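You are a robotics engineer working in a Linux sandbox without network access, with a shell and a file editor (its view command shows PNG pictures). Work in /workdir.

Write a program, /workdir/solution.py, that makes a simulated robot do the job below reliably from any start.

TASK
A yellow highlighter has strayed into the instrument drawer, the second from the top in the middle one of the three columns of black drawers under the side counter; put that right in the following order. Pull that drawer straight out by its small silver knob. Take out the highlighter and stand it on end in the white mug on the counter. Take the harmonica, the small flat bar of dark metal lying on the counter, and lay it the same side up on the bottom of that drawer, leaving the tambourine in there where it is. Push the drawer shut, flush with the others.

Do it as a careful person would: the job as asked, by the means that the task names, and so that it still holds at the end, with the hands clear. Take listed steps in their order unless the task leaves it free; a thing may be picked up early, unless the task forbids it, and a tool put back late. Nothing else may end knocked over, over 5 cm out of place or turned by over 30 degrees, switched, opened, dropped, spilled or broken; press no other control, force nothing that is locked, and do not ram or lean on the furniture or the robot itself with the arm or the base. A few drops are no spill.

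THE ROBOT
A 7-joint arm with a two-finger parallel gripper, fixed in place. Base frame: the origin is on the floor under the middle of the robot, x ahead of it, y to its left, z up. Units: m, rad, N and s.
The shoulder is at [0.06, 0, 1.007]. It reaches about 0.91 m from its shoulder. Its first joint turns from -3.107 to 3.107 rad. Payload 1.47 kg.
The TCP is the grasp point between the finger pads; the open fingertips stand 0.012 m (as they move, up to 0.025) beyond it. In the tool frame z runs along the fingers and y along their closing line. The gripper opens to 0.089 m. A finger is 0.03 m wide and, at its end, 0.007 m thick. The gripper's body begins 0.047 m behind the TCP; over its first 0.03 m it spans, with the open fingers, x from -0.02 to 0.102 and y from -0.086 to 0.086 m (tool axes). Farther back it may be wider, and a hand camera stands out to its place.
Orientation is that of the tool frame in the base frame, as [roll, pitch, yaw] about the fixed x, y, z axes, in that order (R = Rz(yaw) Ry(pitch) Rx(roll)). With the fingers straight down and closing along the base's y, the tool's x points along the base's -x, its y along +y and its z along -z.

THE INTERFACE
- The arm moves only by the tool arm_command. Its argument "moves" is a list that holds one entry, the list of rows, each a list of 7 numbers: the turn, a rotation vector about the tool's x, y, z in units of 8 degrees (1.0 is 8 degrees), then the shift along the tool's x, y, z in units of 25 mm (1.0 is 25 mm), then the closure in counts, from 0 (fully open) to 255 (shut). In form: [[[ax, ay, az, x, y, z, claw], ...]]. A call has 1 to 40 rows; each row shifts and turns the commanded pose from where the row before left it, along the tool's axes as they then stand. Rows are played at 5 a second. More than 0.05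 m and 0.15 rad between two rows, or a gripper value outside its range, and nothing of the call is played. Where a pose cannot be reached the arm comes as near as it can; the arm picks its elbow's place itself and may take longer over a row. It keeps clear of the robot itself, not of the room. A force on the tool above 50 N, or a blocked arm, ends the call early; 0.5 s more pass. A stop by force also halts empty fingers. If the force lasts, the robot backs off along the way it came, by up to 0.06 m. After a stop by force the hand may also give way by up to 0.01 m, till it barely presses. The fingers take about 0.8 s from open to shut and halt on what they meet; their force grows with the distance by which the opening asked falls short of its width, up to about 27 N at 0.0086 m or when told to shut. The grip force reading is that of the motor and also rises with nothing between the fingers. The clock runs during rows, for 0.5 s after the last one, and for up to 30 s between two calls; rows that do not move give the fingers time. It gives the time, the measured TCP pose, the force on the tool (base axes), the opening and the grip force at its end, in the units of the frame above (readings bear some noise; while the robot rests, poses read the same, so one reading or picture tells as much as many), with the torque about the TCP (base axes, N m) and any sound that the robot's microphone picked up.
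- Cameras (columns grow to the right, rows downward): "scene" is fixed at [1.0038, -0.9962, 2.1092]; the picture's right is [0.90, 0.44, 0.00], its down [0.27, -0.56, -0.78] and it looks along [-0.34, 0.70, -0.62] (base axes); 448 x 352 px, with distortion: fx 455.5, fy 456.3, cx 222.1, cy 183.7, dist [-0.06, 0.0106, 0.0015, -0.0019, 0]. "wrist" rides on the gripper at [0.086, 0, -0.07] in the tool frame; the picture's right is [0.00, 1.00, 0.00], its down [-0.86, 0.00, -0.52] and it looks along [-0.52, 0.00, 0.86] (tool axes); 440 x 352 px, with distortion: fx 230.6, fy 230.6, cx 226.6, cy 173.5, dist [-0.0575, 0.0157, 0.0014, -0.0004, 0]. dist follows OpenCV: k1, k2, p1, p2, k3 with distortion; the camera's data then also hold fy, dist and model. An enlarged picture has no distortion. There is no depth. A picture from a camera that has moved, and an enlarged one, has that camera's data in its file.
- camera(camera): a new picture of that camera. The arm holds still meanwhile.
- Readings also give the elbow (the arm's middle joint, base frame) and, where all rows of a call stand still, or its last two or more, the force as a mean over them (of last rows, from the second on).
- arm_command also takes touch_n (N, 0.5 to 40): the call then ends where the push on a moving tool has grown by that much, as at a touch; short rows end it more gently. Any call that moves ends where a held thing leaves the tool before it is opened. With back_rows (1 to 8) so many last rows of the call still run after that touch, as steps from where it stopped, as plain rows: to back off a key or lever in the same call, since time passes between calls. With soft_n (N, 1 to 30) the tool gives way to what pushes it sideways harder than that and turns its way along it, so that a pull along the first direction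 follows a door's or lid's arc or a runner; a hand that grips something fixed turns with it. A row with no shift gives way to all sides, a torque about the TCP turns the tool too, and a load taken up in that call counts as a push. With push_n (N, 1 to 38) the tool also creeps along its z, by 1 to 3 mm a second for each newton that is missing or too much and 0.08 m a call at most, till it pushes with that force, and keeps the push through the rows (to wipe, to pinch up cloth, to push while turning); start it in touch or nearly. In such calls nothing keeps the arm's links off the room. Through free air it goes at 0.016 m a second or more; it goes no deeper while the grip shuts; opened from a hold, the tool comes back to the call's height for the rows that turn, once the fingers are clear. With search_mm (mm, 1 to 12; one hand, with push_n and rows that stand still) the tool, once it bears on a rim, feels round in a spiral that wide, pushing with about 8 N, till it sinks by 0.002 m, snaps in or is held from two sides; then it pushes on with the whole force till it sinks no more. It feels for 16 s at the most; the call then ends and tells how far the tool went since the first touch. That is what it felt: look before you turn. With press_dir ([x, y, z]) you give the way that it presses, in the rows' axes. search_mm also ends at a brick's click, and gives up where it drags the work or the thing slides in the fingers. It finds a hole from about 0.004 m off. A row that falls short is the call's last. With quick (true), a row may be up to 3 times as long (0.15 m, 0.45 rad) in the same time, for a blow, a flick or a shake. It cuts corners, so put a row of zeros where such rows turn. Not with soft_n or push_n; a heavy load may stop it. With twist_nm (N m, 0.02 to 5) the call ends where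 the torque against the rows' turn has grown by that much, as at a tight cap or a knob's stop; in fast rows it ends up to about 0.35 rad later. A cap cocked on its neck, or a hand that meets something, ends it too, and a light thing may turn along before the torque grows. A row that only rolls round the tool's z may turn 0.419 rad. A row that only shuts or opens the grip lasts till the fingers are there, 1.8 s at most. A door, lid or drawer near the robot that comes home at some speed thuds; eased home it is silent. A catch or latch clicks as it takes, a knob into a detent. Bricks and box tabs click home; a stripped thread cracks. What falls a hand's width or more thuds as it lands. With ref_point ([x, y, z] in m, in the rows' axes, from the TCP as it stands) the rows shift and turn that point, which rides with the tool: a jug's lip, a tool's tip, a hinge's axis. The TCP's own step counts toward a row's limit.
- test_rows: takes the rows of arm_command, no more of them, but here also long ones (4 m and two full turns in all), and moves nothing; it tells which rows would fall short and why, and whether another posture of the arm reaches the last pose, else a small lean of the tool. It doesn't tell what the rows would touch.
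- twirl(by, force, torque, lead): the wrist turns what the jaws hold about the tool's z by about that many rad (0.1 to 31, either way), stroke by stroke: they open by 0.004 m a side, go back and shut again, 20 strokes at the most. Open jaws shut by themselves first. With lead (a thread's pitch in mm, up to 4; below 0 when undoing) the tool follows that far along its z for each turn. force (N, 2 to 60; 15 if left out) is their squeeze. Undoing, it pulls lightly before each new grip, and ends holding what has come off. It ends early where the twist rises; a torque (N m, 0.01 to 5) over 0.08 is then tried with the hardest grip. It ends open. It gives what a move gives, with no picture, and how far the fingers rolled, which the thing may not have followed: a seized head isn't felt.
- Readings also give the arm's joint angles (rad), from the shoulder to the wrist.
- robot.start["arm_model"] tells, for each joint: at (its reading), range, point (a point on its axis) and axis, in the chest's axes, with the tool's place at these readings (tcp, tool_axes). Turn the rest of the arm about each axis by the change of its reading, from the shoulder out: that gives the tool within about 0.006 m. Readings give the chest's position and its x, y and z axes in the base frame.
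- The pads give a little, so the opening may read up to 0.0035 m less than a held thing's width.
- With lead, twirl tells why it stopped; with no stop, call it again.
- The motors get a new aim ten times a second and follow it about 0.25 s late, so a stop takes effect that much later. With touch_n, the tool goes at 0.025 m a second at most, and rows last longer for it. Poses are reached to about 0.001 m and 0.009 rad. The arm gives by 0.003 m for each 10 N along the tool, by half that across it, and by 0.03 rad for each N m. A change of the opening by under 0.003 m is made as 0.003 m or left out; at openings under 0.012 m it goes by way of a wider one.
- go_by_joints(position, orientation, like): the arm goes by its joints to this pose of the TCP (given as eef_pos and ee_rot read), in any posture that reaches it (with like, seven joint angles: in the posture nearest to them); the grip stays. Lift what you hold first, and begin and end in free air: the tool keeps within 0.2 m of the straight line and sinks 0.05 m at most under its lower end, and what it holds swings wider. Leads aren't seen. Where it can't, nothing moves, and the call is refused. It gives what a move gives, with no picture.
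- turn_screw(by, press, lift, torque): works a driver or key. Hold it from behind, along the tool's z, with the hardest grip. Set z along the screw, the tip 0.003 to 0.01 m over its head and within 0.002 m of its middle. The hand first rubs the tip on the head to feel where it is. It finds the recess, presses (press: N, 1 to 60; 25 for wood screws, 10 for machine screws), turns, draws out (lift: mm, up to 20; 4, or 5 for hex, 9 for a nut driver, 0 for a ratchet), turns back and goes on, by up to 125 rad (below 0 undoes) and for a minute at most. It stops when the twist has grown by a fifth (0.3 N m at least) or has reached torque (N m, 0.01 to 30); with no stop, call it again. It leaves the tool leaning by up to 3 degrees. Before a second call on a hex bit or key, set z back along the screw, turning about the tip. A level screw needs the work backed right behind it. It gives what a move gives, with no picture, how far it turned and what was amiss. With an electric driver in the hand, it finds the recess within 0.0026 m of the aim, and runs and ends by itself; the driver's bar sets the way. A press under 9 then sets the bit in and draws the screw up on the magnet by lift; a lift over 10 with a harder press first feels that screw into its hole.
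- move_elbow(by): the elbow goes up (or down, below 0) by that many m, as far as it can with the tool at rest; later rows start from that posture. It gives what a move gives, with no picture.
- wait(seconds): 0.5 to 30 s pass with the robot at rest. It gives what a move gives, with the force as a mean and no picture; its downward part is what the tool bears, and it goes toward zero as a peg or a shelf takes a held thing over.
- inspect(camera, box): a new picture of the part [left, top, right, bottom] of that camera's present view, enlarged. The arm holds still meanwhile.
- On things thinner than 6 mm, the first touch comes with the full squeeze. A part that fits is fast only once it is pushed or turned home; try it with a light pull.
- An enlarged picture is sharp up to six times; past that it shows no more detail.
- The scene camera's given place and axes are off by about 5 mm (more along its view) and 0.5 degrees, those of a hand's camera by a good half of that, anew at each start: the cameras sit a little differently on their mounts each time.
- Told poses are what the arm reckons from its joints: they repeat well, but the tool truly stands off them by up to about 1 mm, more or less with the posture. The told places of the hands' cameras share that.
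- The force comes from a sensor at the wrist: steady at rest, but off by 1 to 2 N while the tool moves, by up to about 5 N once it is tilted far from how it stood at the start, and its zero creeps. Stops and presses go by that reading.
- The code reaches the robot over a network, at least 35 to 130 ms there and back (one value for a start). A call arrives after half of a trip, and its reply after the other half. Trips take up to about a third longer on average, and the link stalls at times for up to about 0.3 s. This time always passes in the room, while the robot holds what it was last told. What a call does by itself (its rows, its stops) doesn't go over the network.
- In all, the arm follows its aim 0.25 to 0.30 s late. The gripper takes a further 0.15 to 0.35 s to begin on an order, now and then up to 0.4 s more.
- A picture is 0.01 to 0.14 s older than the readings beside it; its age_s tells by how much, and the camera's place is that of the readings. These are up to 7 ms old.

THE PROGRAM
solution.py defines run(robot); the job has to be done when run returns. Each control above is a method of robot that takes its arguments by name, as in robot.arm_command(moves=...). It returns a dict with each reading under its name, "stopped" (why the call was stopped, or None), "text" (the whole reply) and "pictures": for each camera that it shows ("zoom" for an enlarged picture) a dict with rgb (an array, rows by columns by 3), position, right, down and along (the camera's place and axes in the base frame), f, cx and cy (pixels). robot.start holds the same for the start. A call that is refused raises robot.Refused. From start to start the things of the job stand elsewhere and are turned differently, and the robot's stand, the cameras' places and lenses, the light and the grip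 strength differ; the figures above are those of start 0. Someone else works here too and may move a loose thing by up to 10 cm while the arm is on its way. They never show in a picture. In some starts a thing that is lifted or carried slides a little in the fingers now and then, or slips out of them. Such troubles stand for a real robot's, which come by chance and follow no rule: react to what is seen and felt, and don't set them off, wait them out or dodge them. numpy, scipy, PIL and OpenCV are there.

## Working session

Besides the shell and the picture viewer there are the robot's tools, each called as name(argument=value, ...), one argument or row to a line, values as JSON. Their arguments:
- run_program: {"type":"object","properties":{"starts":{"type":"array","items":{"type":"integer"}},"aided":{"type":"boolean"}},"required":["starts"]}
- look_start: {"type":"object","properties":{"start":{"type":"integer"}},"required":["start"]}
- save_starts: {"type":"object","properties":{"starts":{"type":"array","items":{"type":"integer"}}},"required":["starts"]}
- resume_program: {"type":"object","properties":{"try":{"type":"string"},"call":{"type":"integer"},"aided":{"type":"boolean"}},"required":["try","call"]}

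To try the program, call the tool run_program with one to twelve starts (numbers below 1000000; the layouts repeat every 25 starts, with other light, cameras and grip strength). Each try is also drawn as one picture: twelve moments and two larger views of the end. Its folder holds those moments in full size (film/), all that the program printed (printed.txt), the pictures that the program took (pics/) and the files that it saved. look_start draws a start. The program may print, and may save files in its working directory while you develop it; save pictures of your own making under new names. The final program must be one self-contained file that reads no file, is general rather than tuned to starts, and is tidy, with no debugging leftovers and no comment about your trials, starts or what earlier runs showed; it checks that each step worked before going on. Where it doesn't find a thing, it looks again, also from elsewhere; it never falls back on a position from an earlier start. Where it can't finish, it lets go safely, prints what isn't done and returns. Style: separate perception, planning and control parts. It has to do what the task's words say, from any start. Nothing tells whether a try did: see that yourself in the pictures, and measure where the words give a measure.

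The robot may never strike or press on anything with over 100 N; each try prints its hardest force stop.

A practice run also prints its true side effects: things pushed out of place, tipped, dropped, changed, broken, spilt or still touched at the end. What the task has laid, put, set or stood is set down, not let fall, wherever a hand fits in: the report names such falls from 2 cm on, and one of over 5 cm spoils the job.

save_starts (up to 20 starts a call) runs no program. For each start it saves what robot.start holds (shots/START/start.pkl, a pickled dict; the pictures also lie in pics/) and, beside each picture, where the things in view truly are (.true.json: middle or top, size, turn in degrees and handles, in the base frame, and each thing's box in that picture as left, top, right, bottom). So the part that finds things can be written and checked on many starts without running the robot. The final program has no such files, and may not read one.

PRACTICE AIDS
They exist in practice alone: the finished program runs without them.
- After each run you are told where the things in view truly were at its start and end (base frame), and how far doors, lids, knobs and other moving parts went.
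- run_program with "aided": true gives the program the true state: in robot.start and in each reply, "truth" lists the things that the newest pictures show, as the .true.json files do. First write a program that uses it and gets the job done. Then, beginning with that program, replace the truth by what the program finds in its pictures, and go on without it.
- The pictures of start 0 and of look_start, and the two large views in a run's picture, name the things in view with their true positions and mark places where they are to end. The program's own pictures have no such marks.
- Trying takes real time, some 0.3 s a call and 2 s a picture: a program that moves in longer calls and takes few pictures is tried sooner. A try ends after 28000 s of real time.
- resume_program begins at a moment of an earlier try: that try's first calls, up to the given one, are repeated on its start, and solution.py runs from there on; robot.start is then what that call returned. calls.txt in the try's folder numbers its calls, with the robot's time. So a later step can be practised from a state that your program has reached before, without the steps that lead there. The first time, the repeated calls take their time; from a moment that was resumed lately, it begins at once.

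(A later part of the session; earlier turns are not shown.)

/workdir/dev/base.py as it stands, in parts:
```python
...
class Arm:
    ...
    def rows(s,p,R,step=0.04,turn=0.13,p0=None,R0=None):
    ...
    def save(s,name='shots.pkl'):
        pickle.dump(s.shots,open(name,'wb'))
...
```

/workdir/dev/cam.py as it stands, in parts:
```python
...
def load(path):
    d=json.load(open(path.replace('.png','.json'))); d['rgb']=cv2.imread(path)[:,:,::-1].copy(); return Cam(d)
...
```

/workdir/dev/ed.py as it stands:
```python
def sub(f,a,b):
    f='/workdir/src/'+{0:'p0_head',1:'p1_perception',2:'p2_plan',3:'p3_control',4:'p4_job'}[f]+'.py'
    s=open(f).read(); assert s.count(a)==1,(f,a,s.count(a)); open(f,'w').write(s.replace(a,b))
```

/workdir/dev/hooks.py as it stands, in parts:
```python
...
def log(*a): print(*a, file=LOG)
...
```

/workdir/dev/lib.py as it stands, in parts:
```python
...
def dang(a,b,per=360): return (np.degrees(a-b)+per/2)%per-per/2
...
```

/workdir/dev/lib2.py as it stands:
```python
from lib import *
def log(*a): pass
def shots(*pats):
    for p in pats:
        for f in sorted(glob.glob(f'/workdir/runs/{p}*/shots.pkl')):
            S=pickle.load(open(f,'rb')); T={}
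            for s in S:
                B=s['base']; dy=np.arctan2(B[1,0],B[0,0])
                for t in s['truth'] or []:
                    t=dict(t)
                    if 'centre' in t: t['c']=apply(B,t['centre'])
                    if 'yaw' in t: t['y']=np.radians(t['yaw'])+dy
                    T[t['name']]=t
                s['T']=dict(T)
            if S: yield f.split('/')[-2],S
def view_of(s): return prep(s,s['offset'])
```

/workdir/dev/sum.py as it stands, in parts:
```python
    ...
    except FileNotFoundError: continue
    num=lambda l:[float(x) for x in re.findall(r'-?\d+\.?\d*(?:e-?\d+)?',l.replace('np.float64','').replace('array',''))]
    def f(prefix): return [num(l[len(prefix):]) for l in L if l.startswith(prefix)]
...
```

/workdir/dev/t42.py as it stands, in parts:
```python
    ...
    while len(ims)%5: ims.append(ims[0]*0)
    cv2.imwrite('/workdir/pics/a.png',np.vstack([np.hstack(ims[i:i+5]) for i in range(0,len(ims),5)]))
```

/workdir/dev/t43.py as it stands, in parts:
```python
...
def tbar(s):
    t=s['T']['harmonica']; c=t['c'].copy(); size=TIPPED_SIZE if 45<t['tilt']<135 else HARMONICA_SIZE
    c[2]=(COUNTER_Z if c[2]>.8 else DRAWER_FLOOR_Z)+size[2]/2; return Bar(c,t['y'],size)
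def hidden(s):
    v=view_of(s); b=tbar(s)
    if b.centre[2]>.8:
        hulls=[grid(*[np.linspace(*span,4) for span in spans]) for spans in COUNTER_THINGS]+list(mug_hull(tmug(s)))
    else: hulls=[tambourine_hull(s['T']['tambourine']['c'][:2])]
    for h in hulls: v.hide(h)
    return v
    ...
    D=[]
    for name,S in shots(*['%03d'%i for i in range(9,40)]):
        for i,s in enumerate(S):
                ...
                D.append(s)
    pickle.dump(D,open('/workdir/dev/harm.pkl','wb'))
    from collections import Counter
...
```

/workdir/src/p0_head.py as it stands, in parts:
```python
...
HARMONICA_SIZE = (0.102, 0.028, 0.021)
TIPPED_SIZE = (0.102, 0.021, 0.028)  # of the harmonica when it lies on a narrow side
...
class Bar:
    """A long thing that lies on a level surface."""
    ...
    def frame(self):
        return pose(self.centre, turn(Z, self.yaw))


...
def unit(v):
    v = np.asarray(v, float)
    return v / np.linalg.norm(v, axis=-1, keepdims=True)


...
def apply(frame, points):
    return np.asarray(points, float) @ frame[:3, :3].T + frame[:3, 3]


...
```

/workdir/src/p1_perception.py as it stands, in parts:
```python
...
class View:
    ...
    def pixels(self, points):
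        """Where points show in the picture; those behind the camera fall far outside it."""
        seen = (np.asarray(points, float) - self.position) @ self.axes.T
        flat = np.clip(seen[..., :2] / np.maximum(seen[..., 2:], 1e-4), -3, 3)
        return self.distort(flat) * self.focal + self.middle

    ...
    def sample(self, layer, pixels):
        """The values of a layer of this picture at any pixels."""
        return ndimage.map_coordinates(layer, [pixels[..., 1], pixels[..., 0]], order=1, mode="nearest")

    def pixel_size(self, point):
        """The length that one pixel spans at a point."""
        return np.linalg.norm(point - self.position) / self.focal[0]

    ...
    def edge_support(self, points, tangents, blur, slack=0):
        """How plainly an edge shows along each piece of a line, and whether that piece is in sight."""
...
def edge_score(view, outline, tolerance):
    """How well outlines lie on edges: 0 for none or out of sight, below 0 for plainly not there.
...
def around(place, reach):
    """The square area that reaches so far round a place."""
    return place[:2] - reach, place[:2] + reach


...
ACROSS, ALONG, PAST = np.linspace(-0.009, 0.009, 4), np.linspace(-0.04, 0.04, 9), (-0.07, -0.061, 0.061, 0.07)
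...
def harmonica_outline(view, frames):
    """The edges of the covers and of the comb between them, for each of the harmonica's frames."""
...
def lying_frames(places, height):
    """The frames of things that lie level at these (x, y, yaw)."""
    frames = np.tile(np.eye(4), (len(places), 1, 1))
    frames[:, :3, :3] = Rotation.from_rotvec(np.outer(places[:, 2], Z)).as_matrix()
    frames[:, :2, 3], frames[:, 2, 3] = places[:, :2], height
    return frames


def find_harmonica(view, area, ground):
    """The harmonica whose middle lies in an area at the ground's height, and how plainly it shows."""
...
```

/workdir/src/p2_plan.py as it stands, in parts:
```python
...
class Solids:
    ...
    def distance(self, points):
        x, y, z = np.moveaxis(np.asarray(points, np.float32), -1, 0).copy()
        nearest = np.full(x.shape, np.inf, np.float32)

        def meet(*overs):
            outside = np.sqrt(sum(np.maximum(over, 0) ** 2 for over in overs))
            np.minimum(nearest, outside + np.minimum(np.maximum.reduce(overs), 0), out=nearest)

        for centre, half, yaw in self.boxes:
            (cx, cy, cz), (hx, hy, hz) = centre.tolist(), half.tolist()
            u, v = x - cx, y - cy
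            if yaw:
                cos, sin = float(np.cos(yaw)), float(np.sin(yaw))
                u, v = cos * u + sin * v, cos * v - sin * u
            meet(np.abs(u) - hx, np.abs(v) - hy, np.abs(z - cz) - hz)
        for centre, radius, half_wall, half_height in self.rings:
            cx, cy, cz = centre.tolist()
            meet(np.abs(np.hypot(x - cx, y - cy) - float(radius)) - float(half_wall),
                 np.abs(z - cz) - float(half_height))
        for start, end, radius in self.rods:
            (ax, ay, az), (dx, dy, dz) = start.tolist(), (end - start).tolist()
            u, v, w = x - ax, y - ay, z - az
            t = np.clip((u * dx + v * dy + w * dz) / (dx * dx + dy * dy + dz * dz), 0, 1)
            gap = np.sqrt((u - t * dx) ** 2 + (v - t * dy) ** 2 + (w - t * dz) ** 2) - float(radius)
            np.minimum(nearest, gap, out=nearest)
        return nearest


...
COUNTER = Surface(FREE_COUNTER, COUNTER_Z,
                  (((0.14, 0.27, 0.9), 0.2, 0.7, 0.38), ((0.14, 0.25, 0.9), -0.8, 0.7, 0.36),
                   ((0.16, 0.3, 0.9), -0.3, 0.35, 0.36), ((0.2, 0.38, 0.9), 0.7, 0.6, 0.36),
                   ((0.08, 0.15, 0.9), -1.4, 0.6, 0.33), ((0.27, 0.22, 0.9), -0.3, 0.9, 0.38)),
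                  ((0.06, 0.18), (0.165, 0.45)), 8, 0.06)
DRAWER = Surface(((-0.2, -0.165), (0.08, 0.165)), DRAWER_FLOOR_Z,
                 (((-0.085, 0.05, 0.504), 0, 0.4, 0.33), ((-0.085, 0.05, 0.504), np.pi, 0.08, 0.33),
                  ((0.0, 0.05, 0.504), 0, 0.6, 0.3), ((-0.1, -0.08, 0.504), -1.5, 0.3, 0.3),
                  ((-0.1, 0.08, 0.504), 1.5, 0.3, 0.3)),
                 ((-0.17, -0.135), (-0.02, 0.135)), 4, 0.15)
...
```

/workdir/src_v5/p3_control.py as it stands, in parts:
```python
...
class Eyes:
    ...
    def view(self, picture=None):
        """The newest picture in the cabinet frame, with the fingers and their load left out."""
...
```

```bash
cd /workdir/dev; for p in 009 010 011 012 014 015 016 017 018 019 020 021 022 023 024; do f=$(ls ../runs/${p}_*/shots.pkl 2>/dev/null | head -1); [ -n "$f" ] && python3 -c "
import pickle,sys; S=pickle.load(open('$f','rb')); print('$p', $(ls -d ../runs/${p}_* | wc -l), len(S), list(S[0].keys()) if S else '', S and S[0].get('truth') is not None)"; done
```

```text
009 1 28 ['tag', 'pic', 'base', 'tool', 'reading', 'truth'] True
011 10 28 ['tag', 'pic', 'base', 'tool', 'reading', 'truth'] True
012 4 28 ['tag', 'pic', 'base', 'tool', 'reading', 'truth'] True
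014 1 18 ['tag', 'pic', 'base', 'tool', 'offset', 'load', 'reading', 'truth'] True
015 6 20 ['tag', 'pic', 'base', 'tool', 'offset', 'load', 'reading', 'truth'] True
016 6 18 ['tag', 'pic', 'base', 'tool', 'offset', 'load', 'reading', 'truth'] True
017 12 22 ['tag', 'pic', 'base', 'tool', 'offset', 'load', 'reading', 'truth'] True
018 4 38 ['tag', 'pic', 'base', 'tool', 'offset', 'load', 'reading', 'truth'] True
019 3 20 ['tag', 'pic', 'base', 'tool', 'offset', 'load', 'reading', 'truth'] True
020 6 19 ['tag', 'pic', 'base', 'tool', 'offset', 'load', 'reading', 'truth'] True
021 4 22 ['tag', 'pic', 'base', 'tool', 'offset', 'load', 'reading', 'truth'] True
024 2 58 ['tag', 'pic', 'base', 'tool', 'offset', 'load', 'reading', 'truth'] True
```

```bash
cd /workdir/dev; sed -i "s/range(9,40)/range(14,60)/" t43.py; python3 t43.py 2>&1 | tail -3
cat > t44.py <<'E'
from t43 import *
D=pickle.load(open('harm.pkl','rb'))
sel=[s for s in D if s['tag'].endswith('_z') and s['state']==int(sys.argv[1]) and s['drawer']==int(sys.argv[2])][:32]
ims=[]
for s in sel:
    im=cv2.resize(bgr(view_of(s)),(220,176)); cv2.putText(im,s['name'][2:].replace('_start','/'),(2,12),0,.4,(0,255,0),1); ims.append(im)
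while len(ims)%8: ims.append(ims[0]*0)
cv2.imwrite('/workdir/pics/a.png',np.vstack([np.hstack(ims[i:i+8]) for i in range(0,len(ims),8)]))
E
python3 t44.py 1 1
```

```text
[((0, False, False), 173), ((0, False, True), 106), ((0, True, False), 40), ((0, True, True), 40), ((1, False, False), 59), ((1, False, True), 61), ((1, True, False), 20), ((1, True, True), 21), ((2, False, False), 27), ((2, False, True), 27), ((2, True, False), 15), ((2, True, True), 15)]
```

View /workdir/pics/a.png

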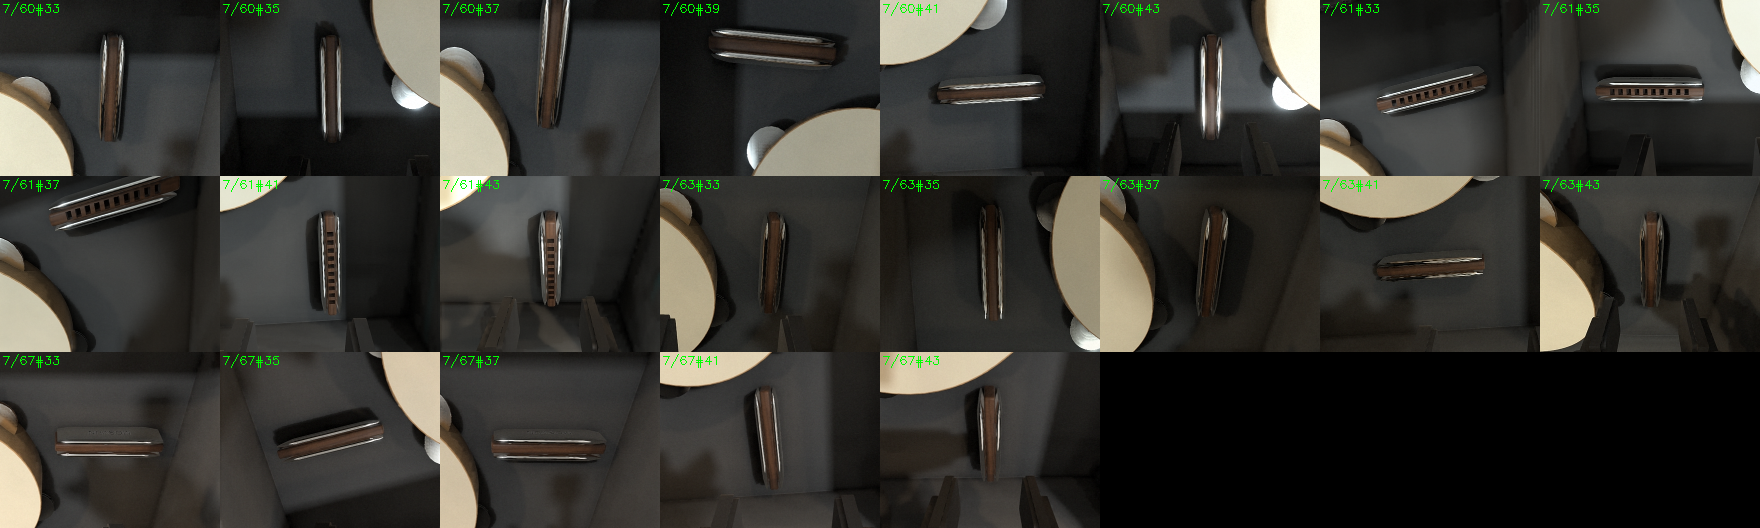

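```bash
cd /workdir/dev; cat > t45.py <<'E'
from t43 import *
D=[s for s in pickle.load(open('harm.pkl','rb')) if s['state']==1 and s['tag'].endswith('_z')]
outs=np.arange(-0.005,0.035,0.00025); rows=[[],[]]
for s in D:
    v=hidden(s); b=tbar(s); F=b.frame; eye=apply(np.linalg.inv(F),v.position)
    blur=float(np.clip(np.round(2*0.0008/v.pixel_size(b.centre))/2,1,3))
    for axis in (0,1):
      for sign in (-1,1):
        n=sign*np.eye(3)[axis]; t=np.eye(3)[1-axis]; spread=ALONG if axis else np.linspace(-.003,.003,4)
        o=outs+(0.04 if axis==0 else 0)
        P=apply(F,o[:,None,None]*n+Z*0.014+spread[:,None]*t)
        sup,ok=v.edge_support(P,F[:3,:3]@t,blur)
        rows[axis].append(((eye@n-b.size[axis]/2)/eye[2],(sup*ok).mean(1)))
ims=[]
for axis in (0,1):
    R=sorted(rows[axis],key=lambda r:r[0]); im=np.array([r[1] for r in R]); im=cv2.cvtColor(cv2.resize((im*280).clip(0,255).astype(np.uint8),None,fx=4,fy=4,interpolation=0),8)
    for i in range(0,len(R),12): cv2.putText(im,'%.2f'%R[i][0],(0,i*4+10),0,.4,(0,255,0),1)
    for k in range(0,len(outs),20): cv2.putText(im,'%.0f'%(outs[k]*1000+(40 if axis==0 else 0)),(k*4,24),0,.45,(0,255,255),1); im[:8,k*4]=(0,255,255)
    ims.append(im)
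cv2.imwrite('/workdir/pics/a.png',np.hstack(ims))
E
python3 t45.py
```

```text
(no output)
```

View /workdir/pics/a.png

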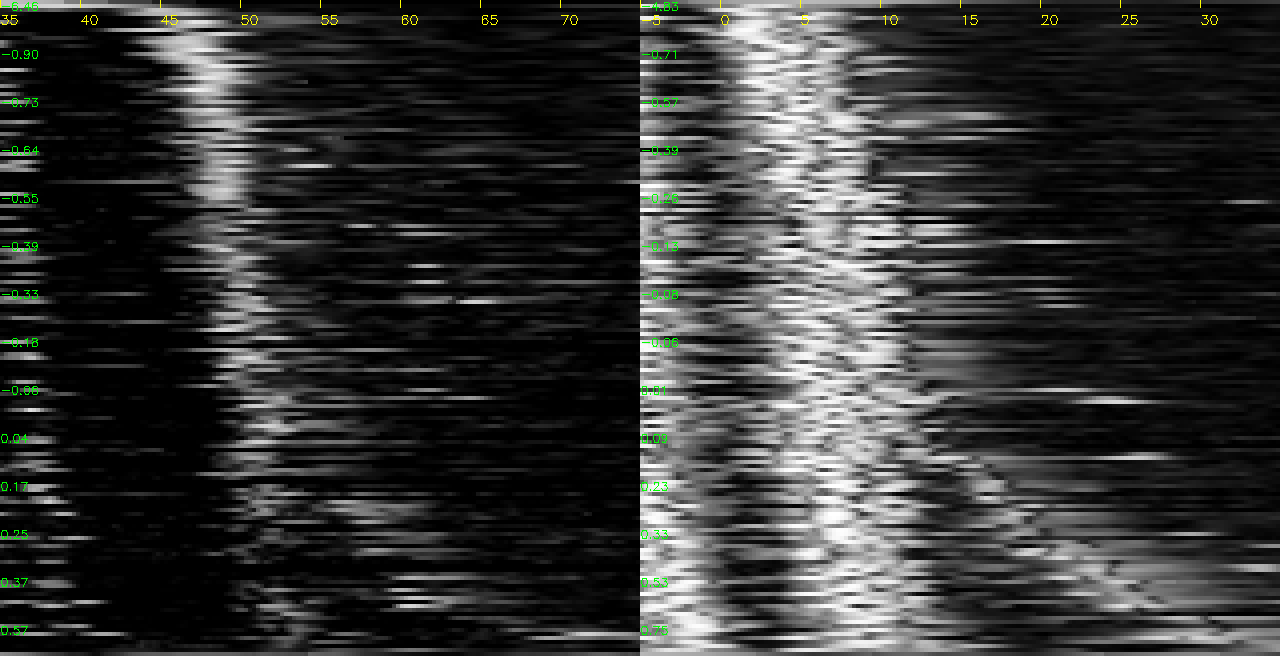

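```bash
cd /workdir; python3 - <<'E'
import sys; sys.path.insert(0,'dev')
from ed import sub
sub(1,'''ACROSS, ALONG, PAST = np.linspace(-0.009, 0.009, 4), np.linspace(-0.04, 0.04, 9), (-0.07, -0.061, 0.061, 0.07)
HARMONICA_EDGES = (
''','''ACROSS, ALONG, PAST = np.linspace(-0.009, 0.009, 4), np.linspace(-0.04, 0.04, 9), (-0.07, -0.061, 0.061, 0.07)
FLAT_EDGES = (
''')
sub(1,'''    (1, 0.0135, 0.003, PAST, (0, -1.5, -1.5)),
)
''','''    (1, 0.0135, 0.003, PAST, (0, -1.5, -1.5)),
)
TIPPED_EDGES = (
    (0, 0.0505, 0.012, ACROSS / 2, (1.5, 1.5, 1)),
    (0, 0.051, -0.013, ACROSS / 2, (0, 0, 1)),
    (0, 0.063, 0.0, ACROSS / 2, (-0.8, -0.8, -0.8)),
    (1, 0.0, 0.014, ALONG, (-0.3, -0.3, -0.3)),
    (1, 0.005, 0.013, ALONG, (0.7, 0.7, 0.7)),
    (1, 0.0098, 0.01, ALONG, (0.7, 0.7, 0.5)),
    (1, 0.01, -0.012, ALONG, (0, 0, 0.7)),
    (1, 0.018, 0.012, ALONG, (-0.4, -0.4, 0)),
    (1, 0.02, -0.014, ALONG, (0, 0, -0.4)),
    (1, 0.007, 0.012, PAST, (-1.5, -1.5, -1.5)),
)
''')
sub(1,'''def harmonica_outline(view, frames):''','''def harmonica_outline(view, frames, size, edges):''')
sub(1,'''in itertools.product(HARMONICA_EDGES, (-1, 1)):''','''in itertools.product(edges, (-1, 1)):''')
sub(1,'''(eye @ normal - HARMONICA_SIZE[axis] / 2)''','''(eye @ normal - size[axis] / 2)''')
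sub(1,'''def find_harmonica(view, area, ground):
    """The harmonica whose middle lies in an area at the ground's height, and how plainly it shows."""
    height = ground + HARMONICA_SIZE[2] / 2

    def score(places, tolerance):
        return edge_score(view, harmonica_outline(view, lying_frames(places, height)), tolerance)
''','''def find_harmonica(view, area, ground, size=HARMONICA_SIZE, edges=FLAT_EDGES):
    """The harmonica whose middle lies in an area at the ground's height, and how plainly it shows."""
    height = ground + size[2] / 2

    def score(places, tolerance):
        return edge_score(view, harmonica_outline(view, lying_frames(places, height), size, edges), tolerance)
''')
sub(1,'''yaw, HARMONICA_SIZE), plainness
''','''yaw, size), plainness


def find_tipped_harmonica(view, area, ground):
    return find_harmonica(view, area, ground, TIPPED_SIZE, TIPPED_EDGES)
''')
sub(1,'''TIPPED_SIZE, find_harmonica, 0.1)''','''TIPPED_SIZE, find_tipped_harmonica, 0.1)''')
E
cd dev; nproc; cat > t46.py <<'E'
from t43 import *
from multiprocessing import Pool
D=pickle.load(open('harm.pkl','rb'))
def one(i):
    s=D[i]; v=hidden(s); b=tbar(s); z=s['tag'].endswith('_z'); out=[]
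    area=around(b.centre+[.004,-.003,0],0.03) if z or s['tag']=='bar_is_there' else (DRAWER if s['drawer'] else COUNTER).area
    for f in (find_harmonica,find_tipped_harmonica):
        r,p=f(v,area,b.ground); e=(r.centre-b.centre)@b.frame[:3,:3]*1000
        out.append((p,e[0],e[1],dang(r.yaw,b.yaw,180)))
    return out
if __name__=='__main__':
    R=np.array(Pool().map(one,range(len(D)))); np.save('t46.npy',R)
    for z in (True,False):
      for dr in (0,1):
        for st in (0,2,1):
            m=np.array([s['state']==st and s['drawer']==dr and s['tag'].endswith('_z')==z for s in D]); r=R[m]; k=int(st==1)
            own,oth=r[:,k],r[:,1-k]; lost=np.hypot(own[:,1],own[:,2])>10; g=own[~lost]
            print('zoom' if z else 'wide','drawer' if dr else 'counter',st,'n',m.sum(),'lost',lost.sum(),'own',(np.percentile(g[:,0],[0,10,50])*100).round(),'lead',(np.percentile((own-oth)[~lost,0],[0,5,20,50])*100).round(),'err90',np.percentile(np.abs(g[:,1:]),90,axis=0),'max',np.abs(g[:,1:]).max(0))
E
OMP_NUM_THREADS=1 timeout 550 python3 t46.py
```

```text
2
```

```bash
cd /workdir/dev; python3 - <<'E'
s=open('t46.py').read()
s=s.replace("D=pickle.load(open('harm.pkl','rb'))","D=pickle.load(open('harm.pkl','rb')); D=[s for i,s in enumerate(D) if eval(sys.argv[1])]")
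s=s.replace("r=R[m]; k=int(st==1)","r=R[m]; k=int(st==1)\n            if not m.sum(): continue")
s=s.replace("R=np.array(Pool().map(one,range(len(D))))","t0=time.time(); R=np.array(Pool(2).map(one,range(len(D)))); print(time.time()-t0)")
open('t46.py','w').write(s)
E
OMP_NUM_THREADS=1 OPENBLAS_NUM_THREADS=1 timeout 560 python3 t46.py "s['tag'].endswith('_z') and (s['state'] or i%2)"
```

```text
83.5941550731659
zoom counter 0 n 52 lost 1 own [21. 24. 31.] lead [ 0.  7. 15. 21.] err90 [2.4 2.7 1.6] max [3.3 4.4 2.5]
zoom counter 2 n 27 lost 0 own [18. 23. 33.] lead [-3. 11. 19. 25.] err90 [1.5 2.  1. ] max [2.1 3.  1.5]
zoom counter 1 n 61 lost 2 own [13. 19. 27.] lead [-0.  3.  7. 13.] err90 [1.8 2.5 1.5] max [4.3 4.  2.3]
zoom drawer 0 n 21 lost 0 own [27. 28. 36.] lead [ 9.  9. 15. 19.] err90 [1.5 4.5 1.5] max [2.  7.  1.9]
zoom drawer 2 n 15 lost 0 own [15. 18. 31.] lead [10. 11. 12. 17.] err90 [2.6 2.3 2.5] max [7.4 2.5 2.9]
zoom drawer 1 n 21 lost 0 own [12. 16. 22.] lead [-16.   3.   6.   9.] err90 [2.  1.5 1.1] max [5.5 2.  1.5]
```

```bash
cd /workdir/dev; cat > t47.py <<'E'
from t43 import *
D=pickle.load(open('harm.pkl','rb')); D=[s for i,s in enumerate(D) if eval(sys.argv[1])]; R=np.load('t46.npy'); ims=[]
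for s,r in zip(D,R):
    k=int(s['state']==1)
    if r[k,0]-r[1-k,0]<float(sys.argv[2]) or np.hypot(*r[k,1:3])>6:
        v=hidden(s); im=bgr(v); im[v.free==0]//=2; im=cv2.resize(im,(275,220)); cv2.putText(im,s['name'][1:].replace('_start','/')+f" s{s['state']} {r[0,0]:.2f} {r[1,0]:.2f} e{np.hypot(*r[k,1:3]):.0f}",(2,12),0,.42,(0,255,0),1); ims.append(im)
ims=ims[:18]
while len(ims)%6: ims.append(ims[0]*0)
cv2.imwrite('/workdir/pics/a.png',np.vstack([np.hstack(ims[i:i+6]) for i in range(0,len(ims),6)]))
E
python3 t47.py "s['tag'].endswith('_z') and (s['state'] or i%2)" 0.05
```

```text
(no output)
```

View /workdir/pics/a.png

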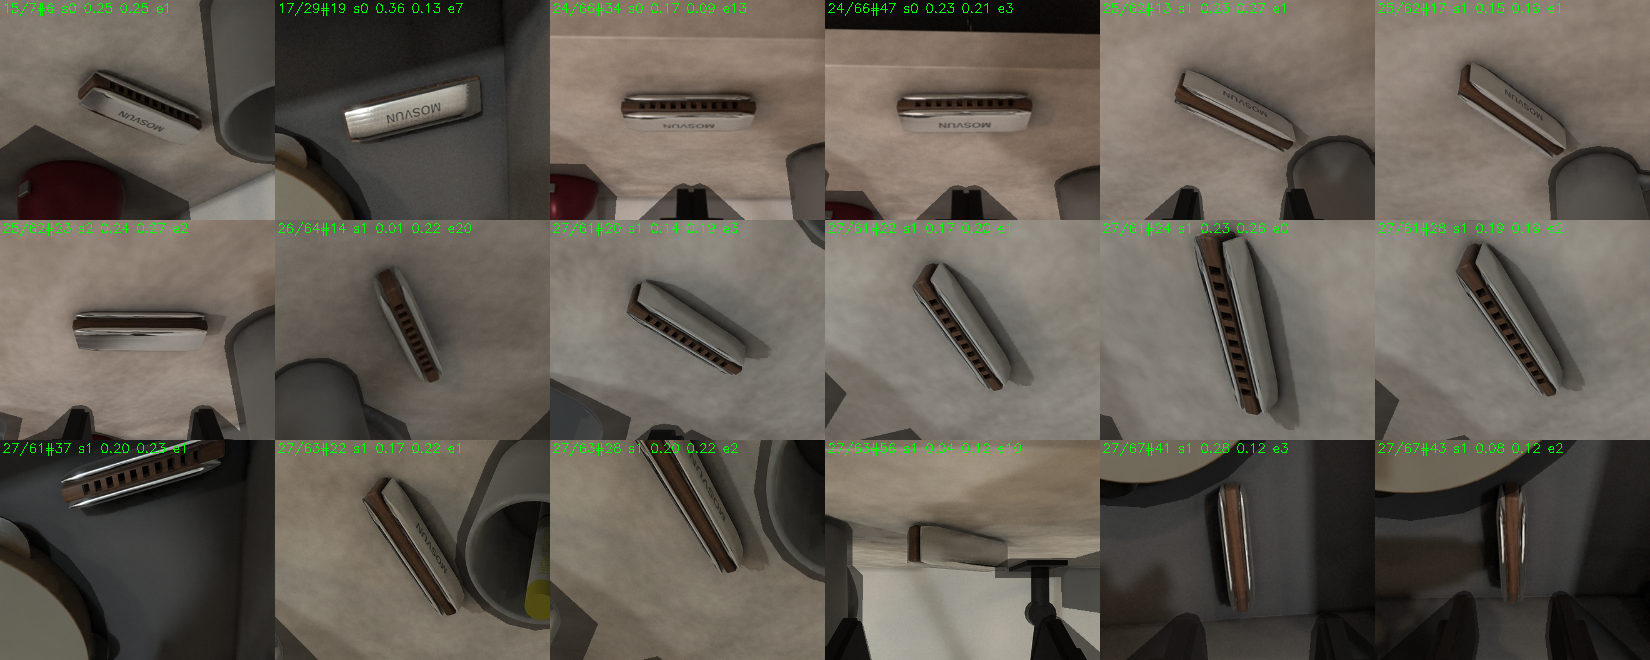

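```bash
cd /workdir/dev; cat > t48.py <<'E'
from t43 import *
from multiprocessing import Pool
D=[s for s in pickle.load(open('harm.pkl','rb')) if s['tag'].endswith('_z')]
def one(i):
    s=D[i]; v=hidden(s); b=tbar(s)
    return [f(v,around(b.centre+[.004,-.003,0],0.03),b.ground) for f in (find_harmonica,find_tipped_harmonica)]
def raw(i): return [(r.centre,r.yaw,r.size,p) for r,p in one(i)]
if __name__=='__main__':
    pickle.dump(Pool(2).map(raw,range(len(D))),open('fits.pkl','wb'))
E
OMP_NUM_THREADS=1 OPENBLAS_NUM_THREADS=1 timeout 560 python3 t48.py
cat > t49.py <<'E'
from t43 import *
D=[s for s in pickle.load(open('harm.pkl','rb')) if s['tag'].endswith('_z')]; F=pickle.load(open('fits.pkl','rb'))
def lettering(view, bar, face):
    along, across = np.arange(-0.042, 0.0421, 0.0004), np.arange(-0.008, 0.0081, 0.0004)
    points = face * HARMONICA_SIZE[2] / 2 + along[:, None, None] * X + across[:, None] * np.cross(face, X)
    tones = np.log(view.sample(view.grey, view.pixels(apply(bar.frame, points))) + 10)
    strokes = ndimage.gaussian_filter(tones, (1, 3)) - ndimage.gaussian_filter(tones, (5, 3))
    middle = np.median(np.abs(strokes[np.abs(along) < 0.019]), axis=0); flanks = np.median(np.abs(strokes[np.abs(along) > 0.026]), axis=0)
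    r = middle / (flanks + float(sys.argv[1]))
    return r[8:-8].max(), tones
rows=[]
for s,f in zip(D,F):
    v=hidden(s)
    for k,(c,y,size,p) in enumerate(f):
        bar=Bar(c,y,size); eye=apply(np.linalg.inv(bar.frame),v.position); face=Y*np.sign(eye[1]) if k else Z
        l,t=lettering(v,bar,face); rows.append((s['state'],int(s['drawer']),k,l,p,p-f[1-k][3],unit(eye-face*.01)@face,s['name'],t))
def show(name,sel):
    l=np.array([r[3] for r in sel]); print(name,len(l),np.percentile(l,[0,5,10,25,50,75,90,95,100]).round(1) if len(l) else '')
for dr in (0,1):
    show(f'drawer{dr} up',[r for r in rows if r[:3]==(0,dr,0)]); show(f'drawer{dr} down',[r for r in rows if r[:3]==(2,dr,0)]); show(f'drawer{dr} tipped as flat',[r for r in rows if r[:3]==(1,dr,0)])
    print('tipped',sorted((round(r[3],1),round(r[6],1)) for r in rows if r[:3]==(1,dr,1)).__repr__().replace('np.float32','').replace('np.float64','').replace('(','').replace(')',''))
sel=sorted([r for r in rows if r[0]==0 and r[2]==0],key=lambda r:r[3])[:14]+sorted([r for r in rows if r[0]==2 and r[2]==0],key=lambda r:-r[3])[:7]+sorted([r for r in rows if r[0]==1 and r[2]==0],key=lambda r:-r[3])[:7]
ims=[]
for r in sel:
    t=r[8].T; im=cv2.cvtColor(cv2.resize((np.exp(t-t.max())*255).astype(np.uint8),(420,100)),8); cv2.putText(im,f"{r[7]} s{r[0]} d{r[1]} {r[3]:.1f} lead {r[5]:.2f}",(2,12),0,.42,(0,255,0),1); ims.append(im)
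cv2.imwrite('/workdir/pics/a.png',np.hstack([np.vstack(ims[i:i+7]) for i in range(0,28,7)]))
E
python3 t49.py 0.004
```

```text
drawer0 up 106 [ 0.8  3.1  3.6  5.7 12.  16.9 21.4 23.5 26.2]
drawer0 down 27 [0.2 0.2 0.2 0.3 0.4 0.5 0.6 0.6 0.9]
drawer0 tipped as flat 61 [0.2 0.5 0.6 0.8 1.  1.7 2.6 4.1 5.7]
tipped [0.3, 0.4, 0.3, 0.4, 0.4, 0.3, 0.4, 0.4, 0.4, 0.5, 0.5, -0.0, 0.5, -0.0, 0.5, 0.3, 0.5, 0.4, 0.5, 0.5, 0.5, 0.6, 0.6, 0.0, 0.6, 0.0, 0.6, 0.2, 0.6, 0.3, 0.6, 0.5, 0.6, 0.5, 0.6, 0.6, 0.7, -0.0, 0.7, -0.0, 0.7, 0.0, 0.7, 0.0, 0.7, -0.0, 0.7, -0.0, 0.7, -0.0, 0.7, 0.1, 0.7, 0.1, 0.7, 0.2, 0.7, 0.3, 0.7, 0.3, 0.7, 0.3, 0.7, 0.4, 0.7, 0.6, 0.7, 0.7, 0.8, -0.0, 0.8, 0.1, 0.8, 0.4, 0.9, -0.1, 0.9, 0.2, 0.9, 0.2, 0.9, 0.6, 1.3, -0.0, 1.5, 0.2, 1.9, 0.2, 2.2, 0.0, 3.3, 0.3, 3.8, 0.3, 5.2, 0.4, 5.9, 0.3, 6.8, 0.6, 7.6, 0.4, 9.8, 0.4, 10.4, 0.4, 10.7, 0.5, 11.1, 0.4, 12.0, 0.5, 13.0, 0.4, 13.4, 0.5, 14.5, 0.5, 19.4, 0.8, 20.1, 0.6]
drawer1 up 40 [ 3.2  3.6  4.   5.7  8.5 10.4 12.8 13.8 16.1]
drawer1 down 15 [0.1 0.1 0.1 0.4 0.6 0.8 1.3 1.9 2.5]
drawer1 tipped as flat 21 [0.5 0.7 0.7 1.  1.1 1.5 2.2 3.1 4.6]
tipped [0.3, 0.1, 0.4, 0.0, 0.6, -0.0, 0.6, -0.0, 0.7, -0.0, 0.7, 0.1, 0.8, 0.1, 0.8, 0.1, 0.8, 0.1, 0.8, 0.2, 0.9, 0.0, 0.9, 0.1, 0.9, 0.3, 1.1, 0.3, 1.4, -0.0, 1.4, 0.2, 1.7, 0.1, 2.0, 0.0, 2.5, 0.1, 2.7, 0.3, 3.4, 0.5]
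```

View /workdir/pics/a.png

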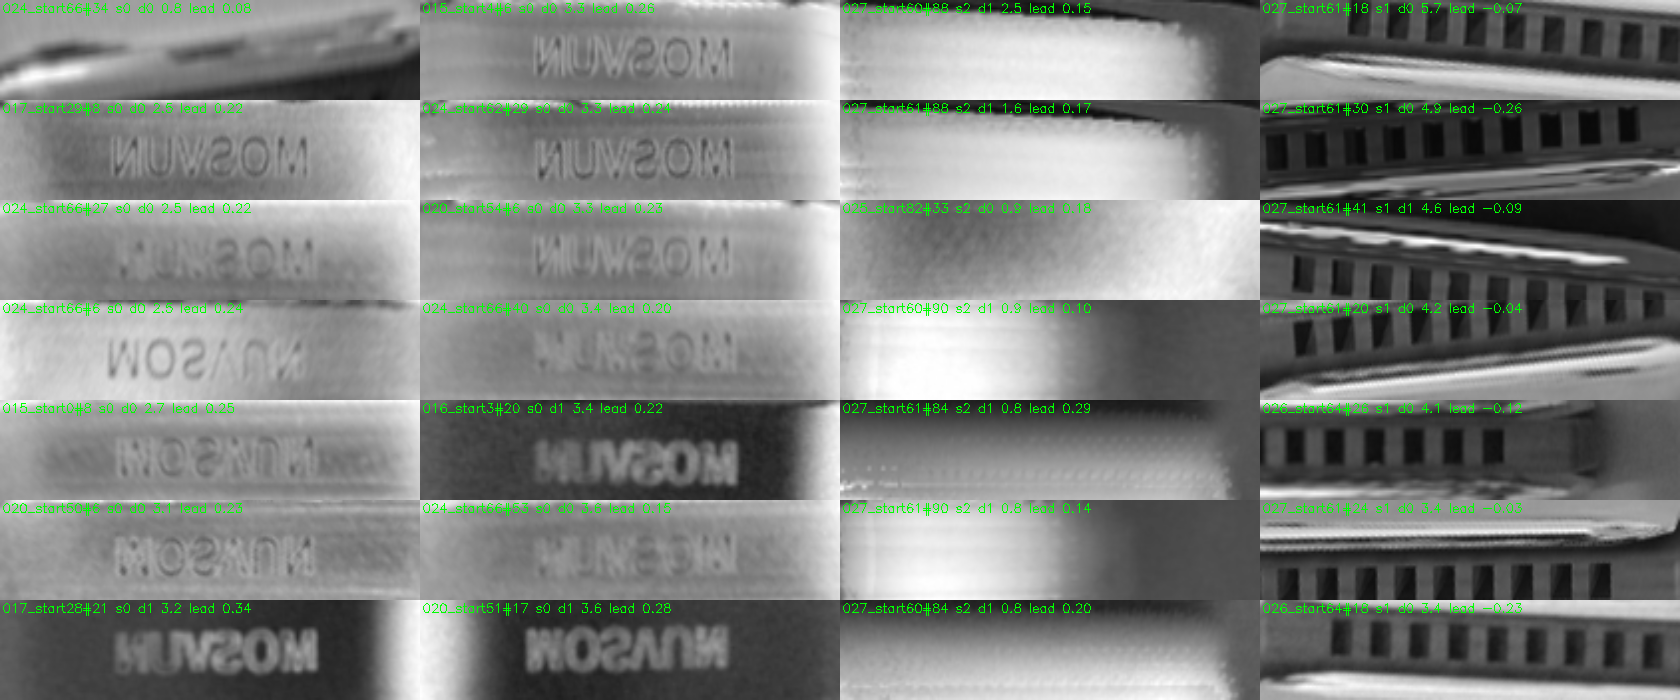

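```bash
cd /workdir/dev; python3 - <<'E'
s=open('t49.py').read()
s=s.replace("return r[8:-8].max(), tones","return ndimage.minimum_filter1d(r, int(sys.argv[2]), mode='constant').max(), tones")
s=s.replace("""    print('tipped',sorted((round(r[3],1),round(r[6],1)) for r in rows if r[:3]==(1,dr,1)).__repr__().replace('np.float32','').replace('np.float64','').replace('(','').replace(')',''))""","""    print('tipped',np.sort([r[3] for r in rows if r[:3]==(1,dr,1) and r[6]>.25]))""")
open('t49.py','w').write(s)
E
for a in "0.004 8" "0.002 8" "0.002 11" "0.003 10"; do echo "== $a"; python3 t49.py $a; done
```

```text
== 0.004 8
drawer0 up 106 [ 0.5  2.   2.6  4.4  9.7 13.  16.5 18.1 20.3]
drawer0 down 27 [0.2 0.2 0.2 0.3 0.3 0.5 0.5 0.5 0.6]
drawer0 tipped as flat 61 [0.1 0.4 0.5 0.6 0.8 1.5 2.2 2.8 5.6]
tipped [ 0.2  0.3  0.3  0.4  0.4  0.4  0.4  0.4  0.4  0.4  0.4  0.5  0.5  0.5  0.6  0.6  0.6  0.6  0.6  0.7  0.7  2.4  3.4  4.1  4.4  4.6  6.2  6.8  7.6  8.5  9.   9.1  9.5  9.8 10.3 13.2 15.4]
drawer1 up 40 [ 2.3  2.8  2.9  4.3  6.   7.8  9.5 10.1 12. ]
drawer1 down 15 [0.1 0.1 0.1 0.3 0.5 0.7 0.8 0.9 1.1]
drawer1 tipped as flat 21 [0.4 0.5 0.6 0.7 0.8 1.1 1.7 2.3 2.6]
tipped [0.6 0.9 1.9 2.5]
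== 0.002 8
drawer0 up 106 [ 0.5  2.4  3.2  5.9 13.8 18.8 24.8 26.4 29.4]
drawer0 down 27 [0.2 0.2 0.2 0.4 0.4 0.6 0.6 0.7 0.7]
drawer0 tipped as flat 61 [0.1 0.5 0.6 0.7 0.9 1.5 2.2 2.9 5.9]
tipped [ 0.3  0.4  0.4  0.5  0.5  0.5  0.5  0.6  0.6  0.6  0.6  0.6  0.7  0.7  0.8  0.8  0.8  0.8  0.8  0.9  0.9  2.9  4.3  5.2  5.8  5.9  7.3  8.6 10.  11.4 12.2 12.2 12.3 12.3 13.6 18.9 22.8]
drawer1 up 40 [ 2.5  3.1  3.4  5.   7.1  9.4 12.1 12.7 16. ]
drawer1 down 15 [0.1 0.1 0.1 0.3 0.6 0.8 0.8 1.  1.2]
drawer1 tipped as flat 21 [0.5 0.6 0.7 0.8 0.9 1.2 1.7 2.4 2.7]
tipped [0.7 1.1 2.4 3.2]
== 0.002 11
drawer0 up 106 [ 0.4  2.1  3.   5.5 13.  18.3 24.2 25.1 29.1]
drawer0 down 27 [0.1 0.2 0.2 0.3 0.4 0.5 0.6 0.6 0.7]
drawer0 tipped as flat 61 [0.1 0.5 0.5 0.6 0.8 1.4 2.  2.9 4.3]
tipped [ 0.2  0.4  0.4  0.4  0.4  0.5  0.5  0.5  0.5  0.5  0.5  0.6  0.6  0.6  0.7  0.7  0.7  0.7  0.8  0.8  0.9  2.5  3.9  4.7  5.1  5.9  6.3  8.6  9.3  9.5 10.9 11.2 11.4 11.9 12.3 17.4 20.6]
drawer1 up 40 [ 2.4  2.7  3.1  4.1  6.6  8.8 10.8 12.3 15.5]
drawer1 down 15 [0.1 0.1 0.1 0.3 0.5 0.6 0.7 0.7 0.7]
drawer1 tipped as flat 21 [0.4 0.5 0.6 0.7 0.8 1.  1.6 1.9 2.1]
tipped [0.6 1.  2.  2.9]
== 0.003 10
drawer0 up 106 [ 0.4  1.9  2.6  4.8 11.  15.3 19.4 21.4 23.2]
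drawer0 down 27 [0.1 0.2 0.2 0.3 0.3 0.5 0.5 0.5 0.6]
drawer0 tipped as flat 61 [0.1 0.5 0.5 0.6 0.8 1.4 2.  2.8 5.3]
tipped [ 0.2  0.3  0.3  0.4  0.4  0.4  0.4  0.5  0.5  0.5  0.5  0.5  0.6  0.6  0.6  0.6  0.6  0.7  0.7  0.7  0.8  2.3  3.5  4.1  4.6  5.2  5.9  7.6  8.6  8.6  9.7 10.  10.1 10.5 10.6 15.1 17.1]
drawer1 up 40 [ 2.3  2.7  3.   4.   6.4  8.2 10.2 11.  13.8]
drawer1 down 15 [0.1 0.1 0.1 0.3 0.5 0.7 0.7 0.7 0.7]
drawer1 tipped as flat 21 [0.4 0.5 0.6 0.7 0.8 1.  1.6 2.  2.1]
tipped [0.6 1.  1.8 2.5]
```

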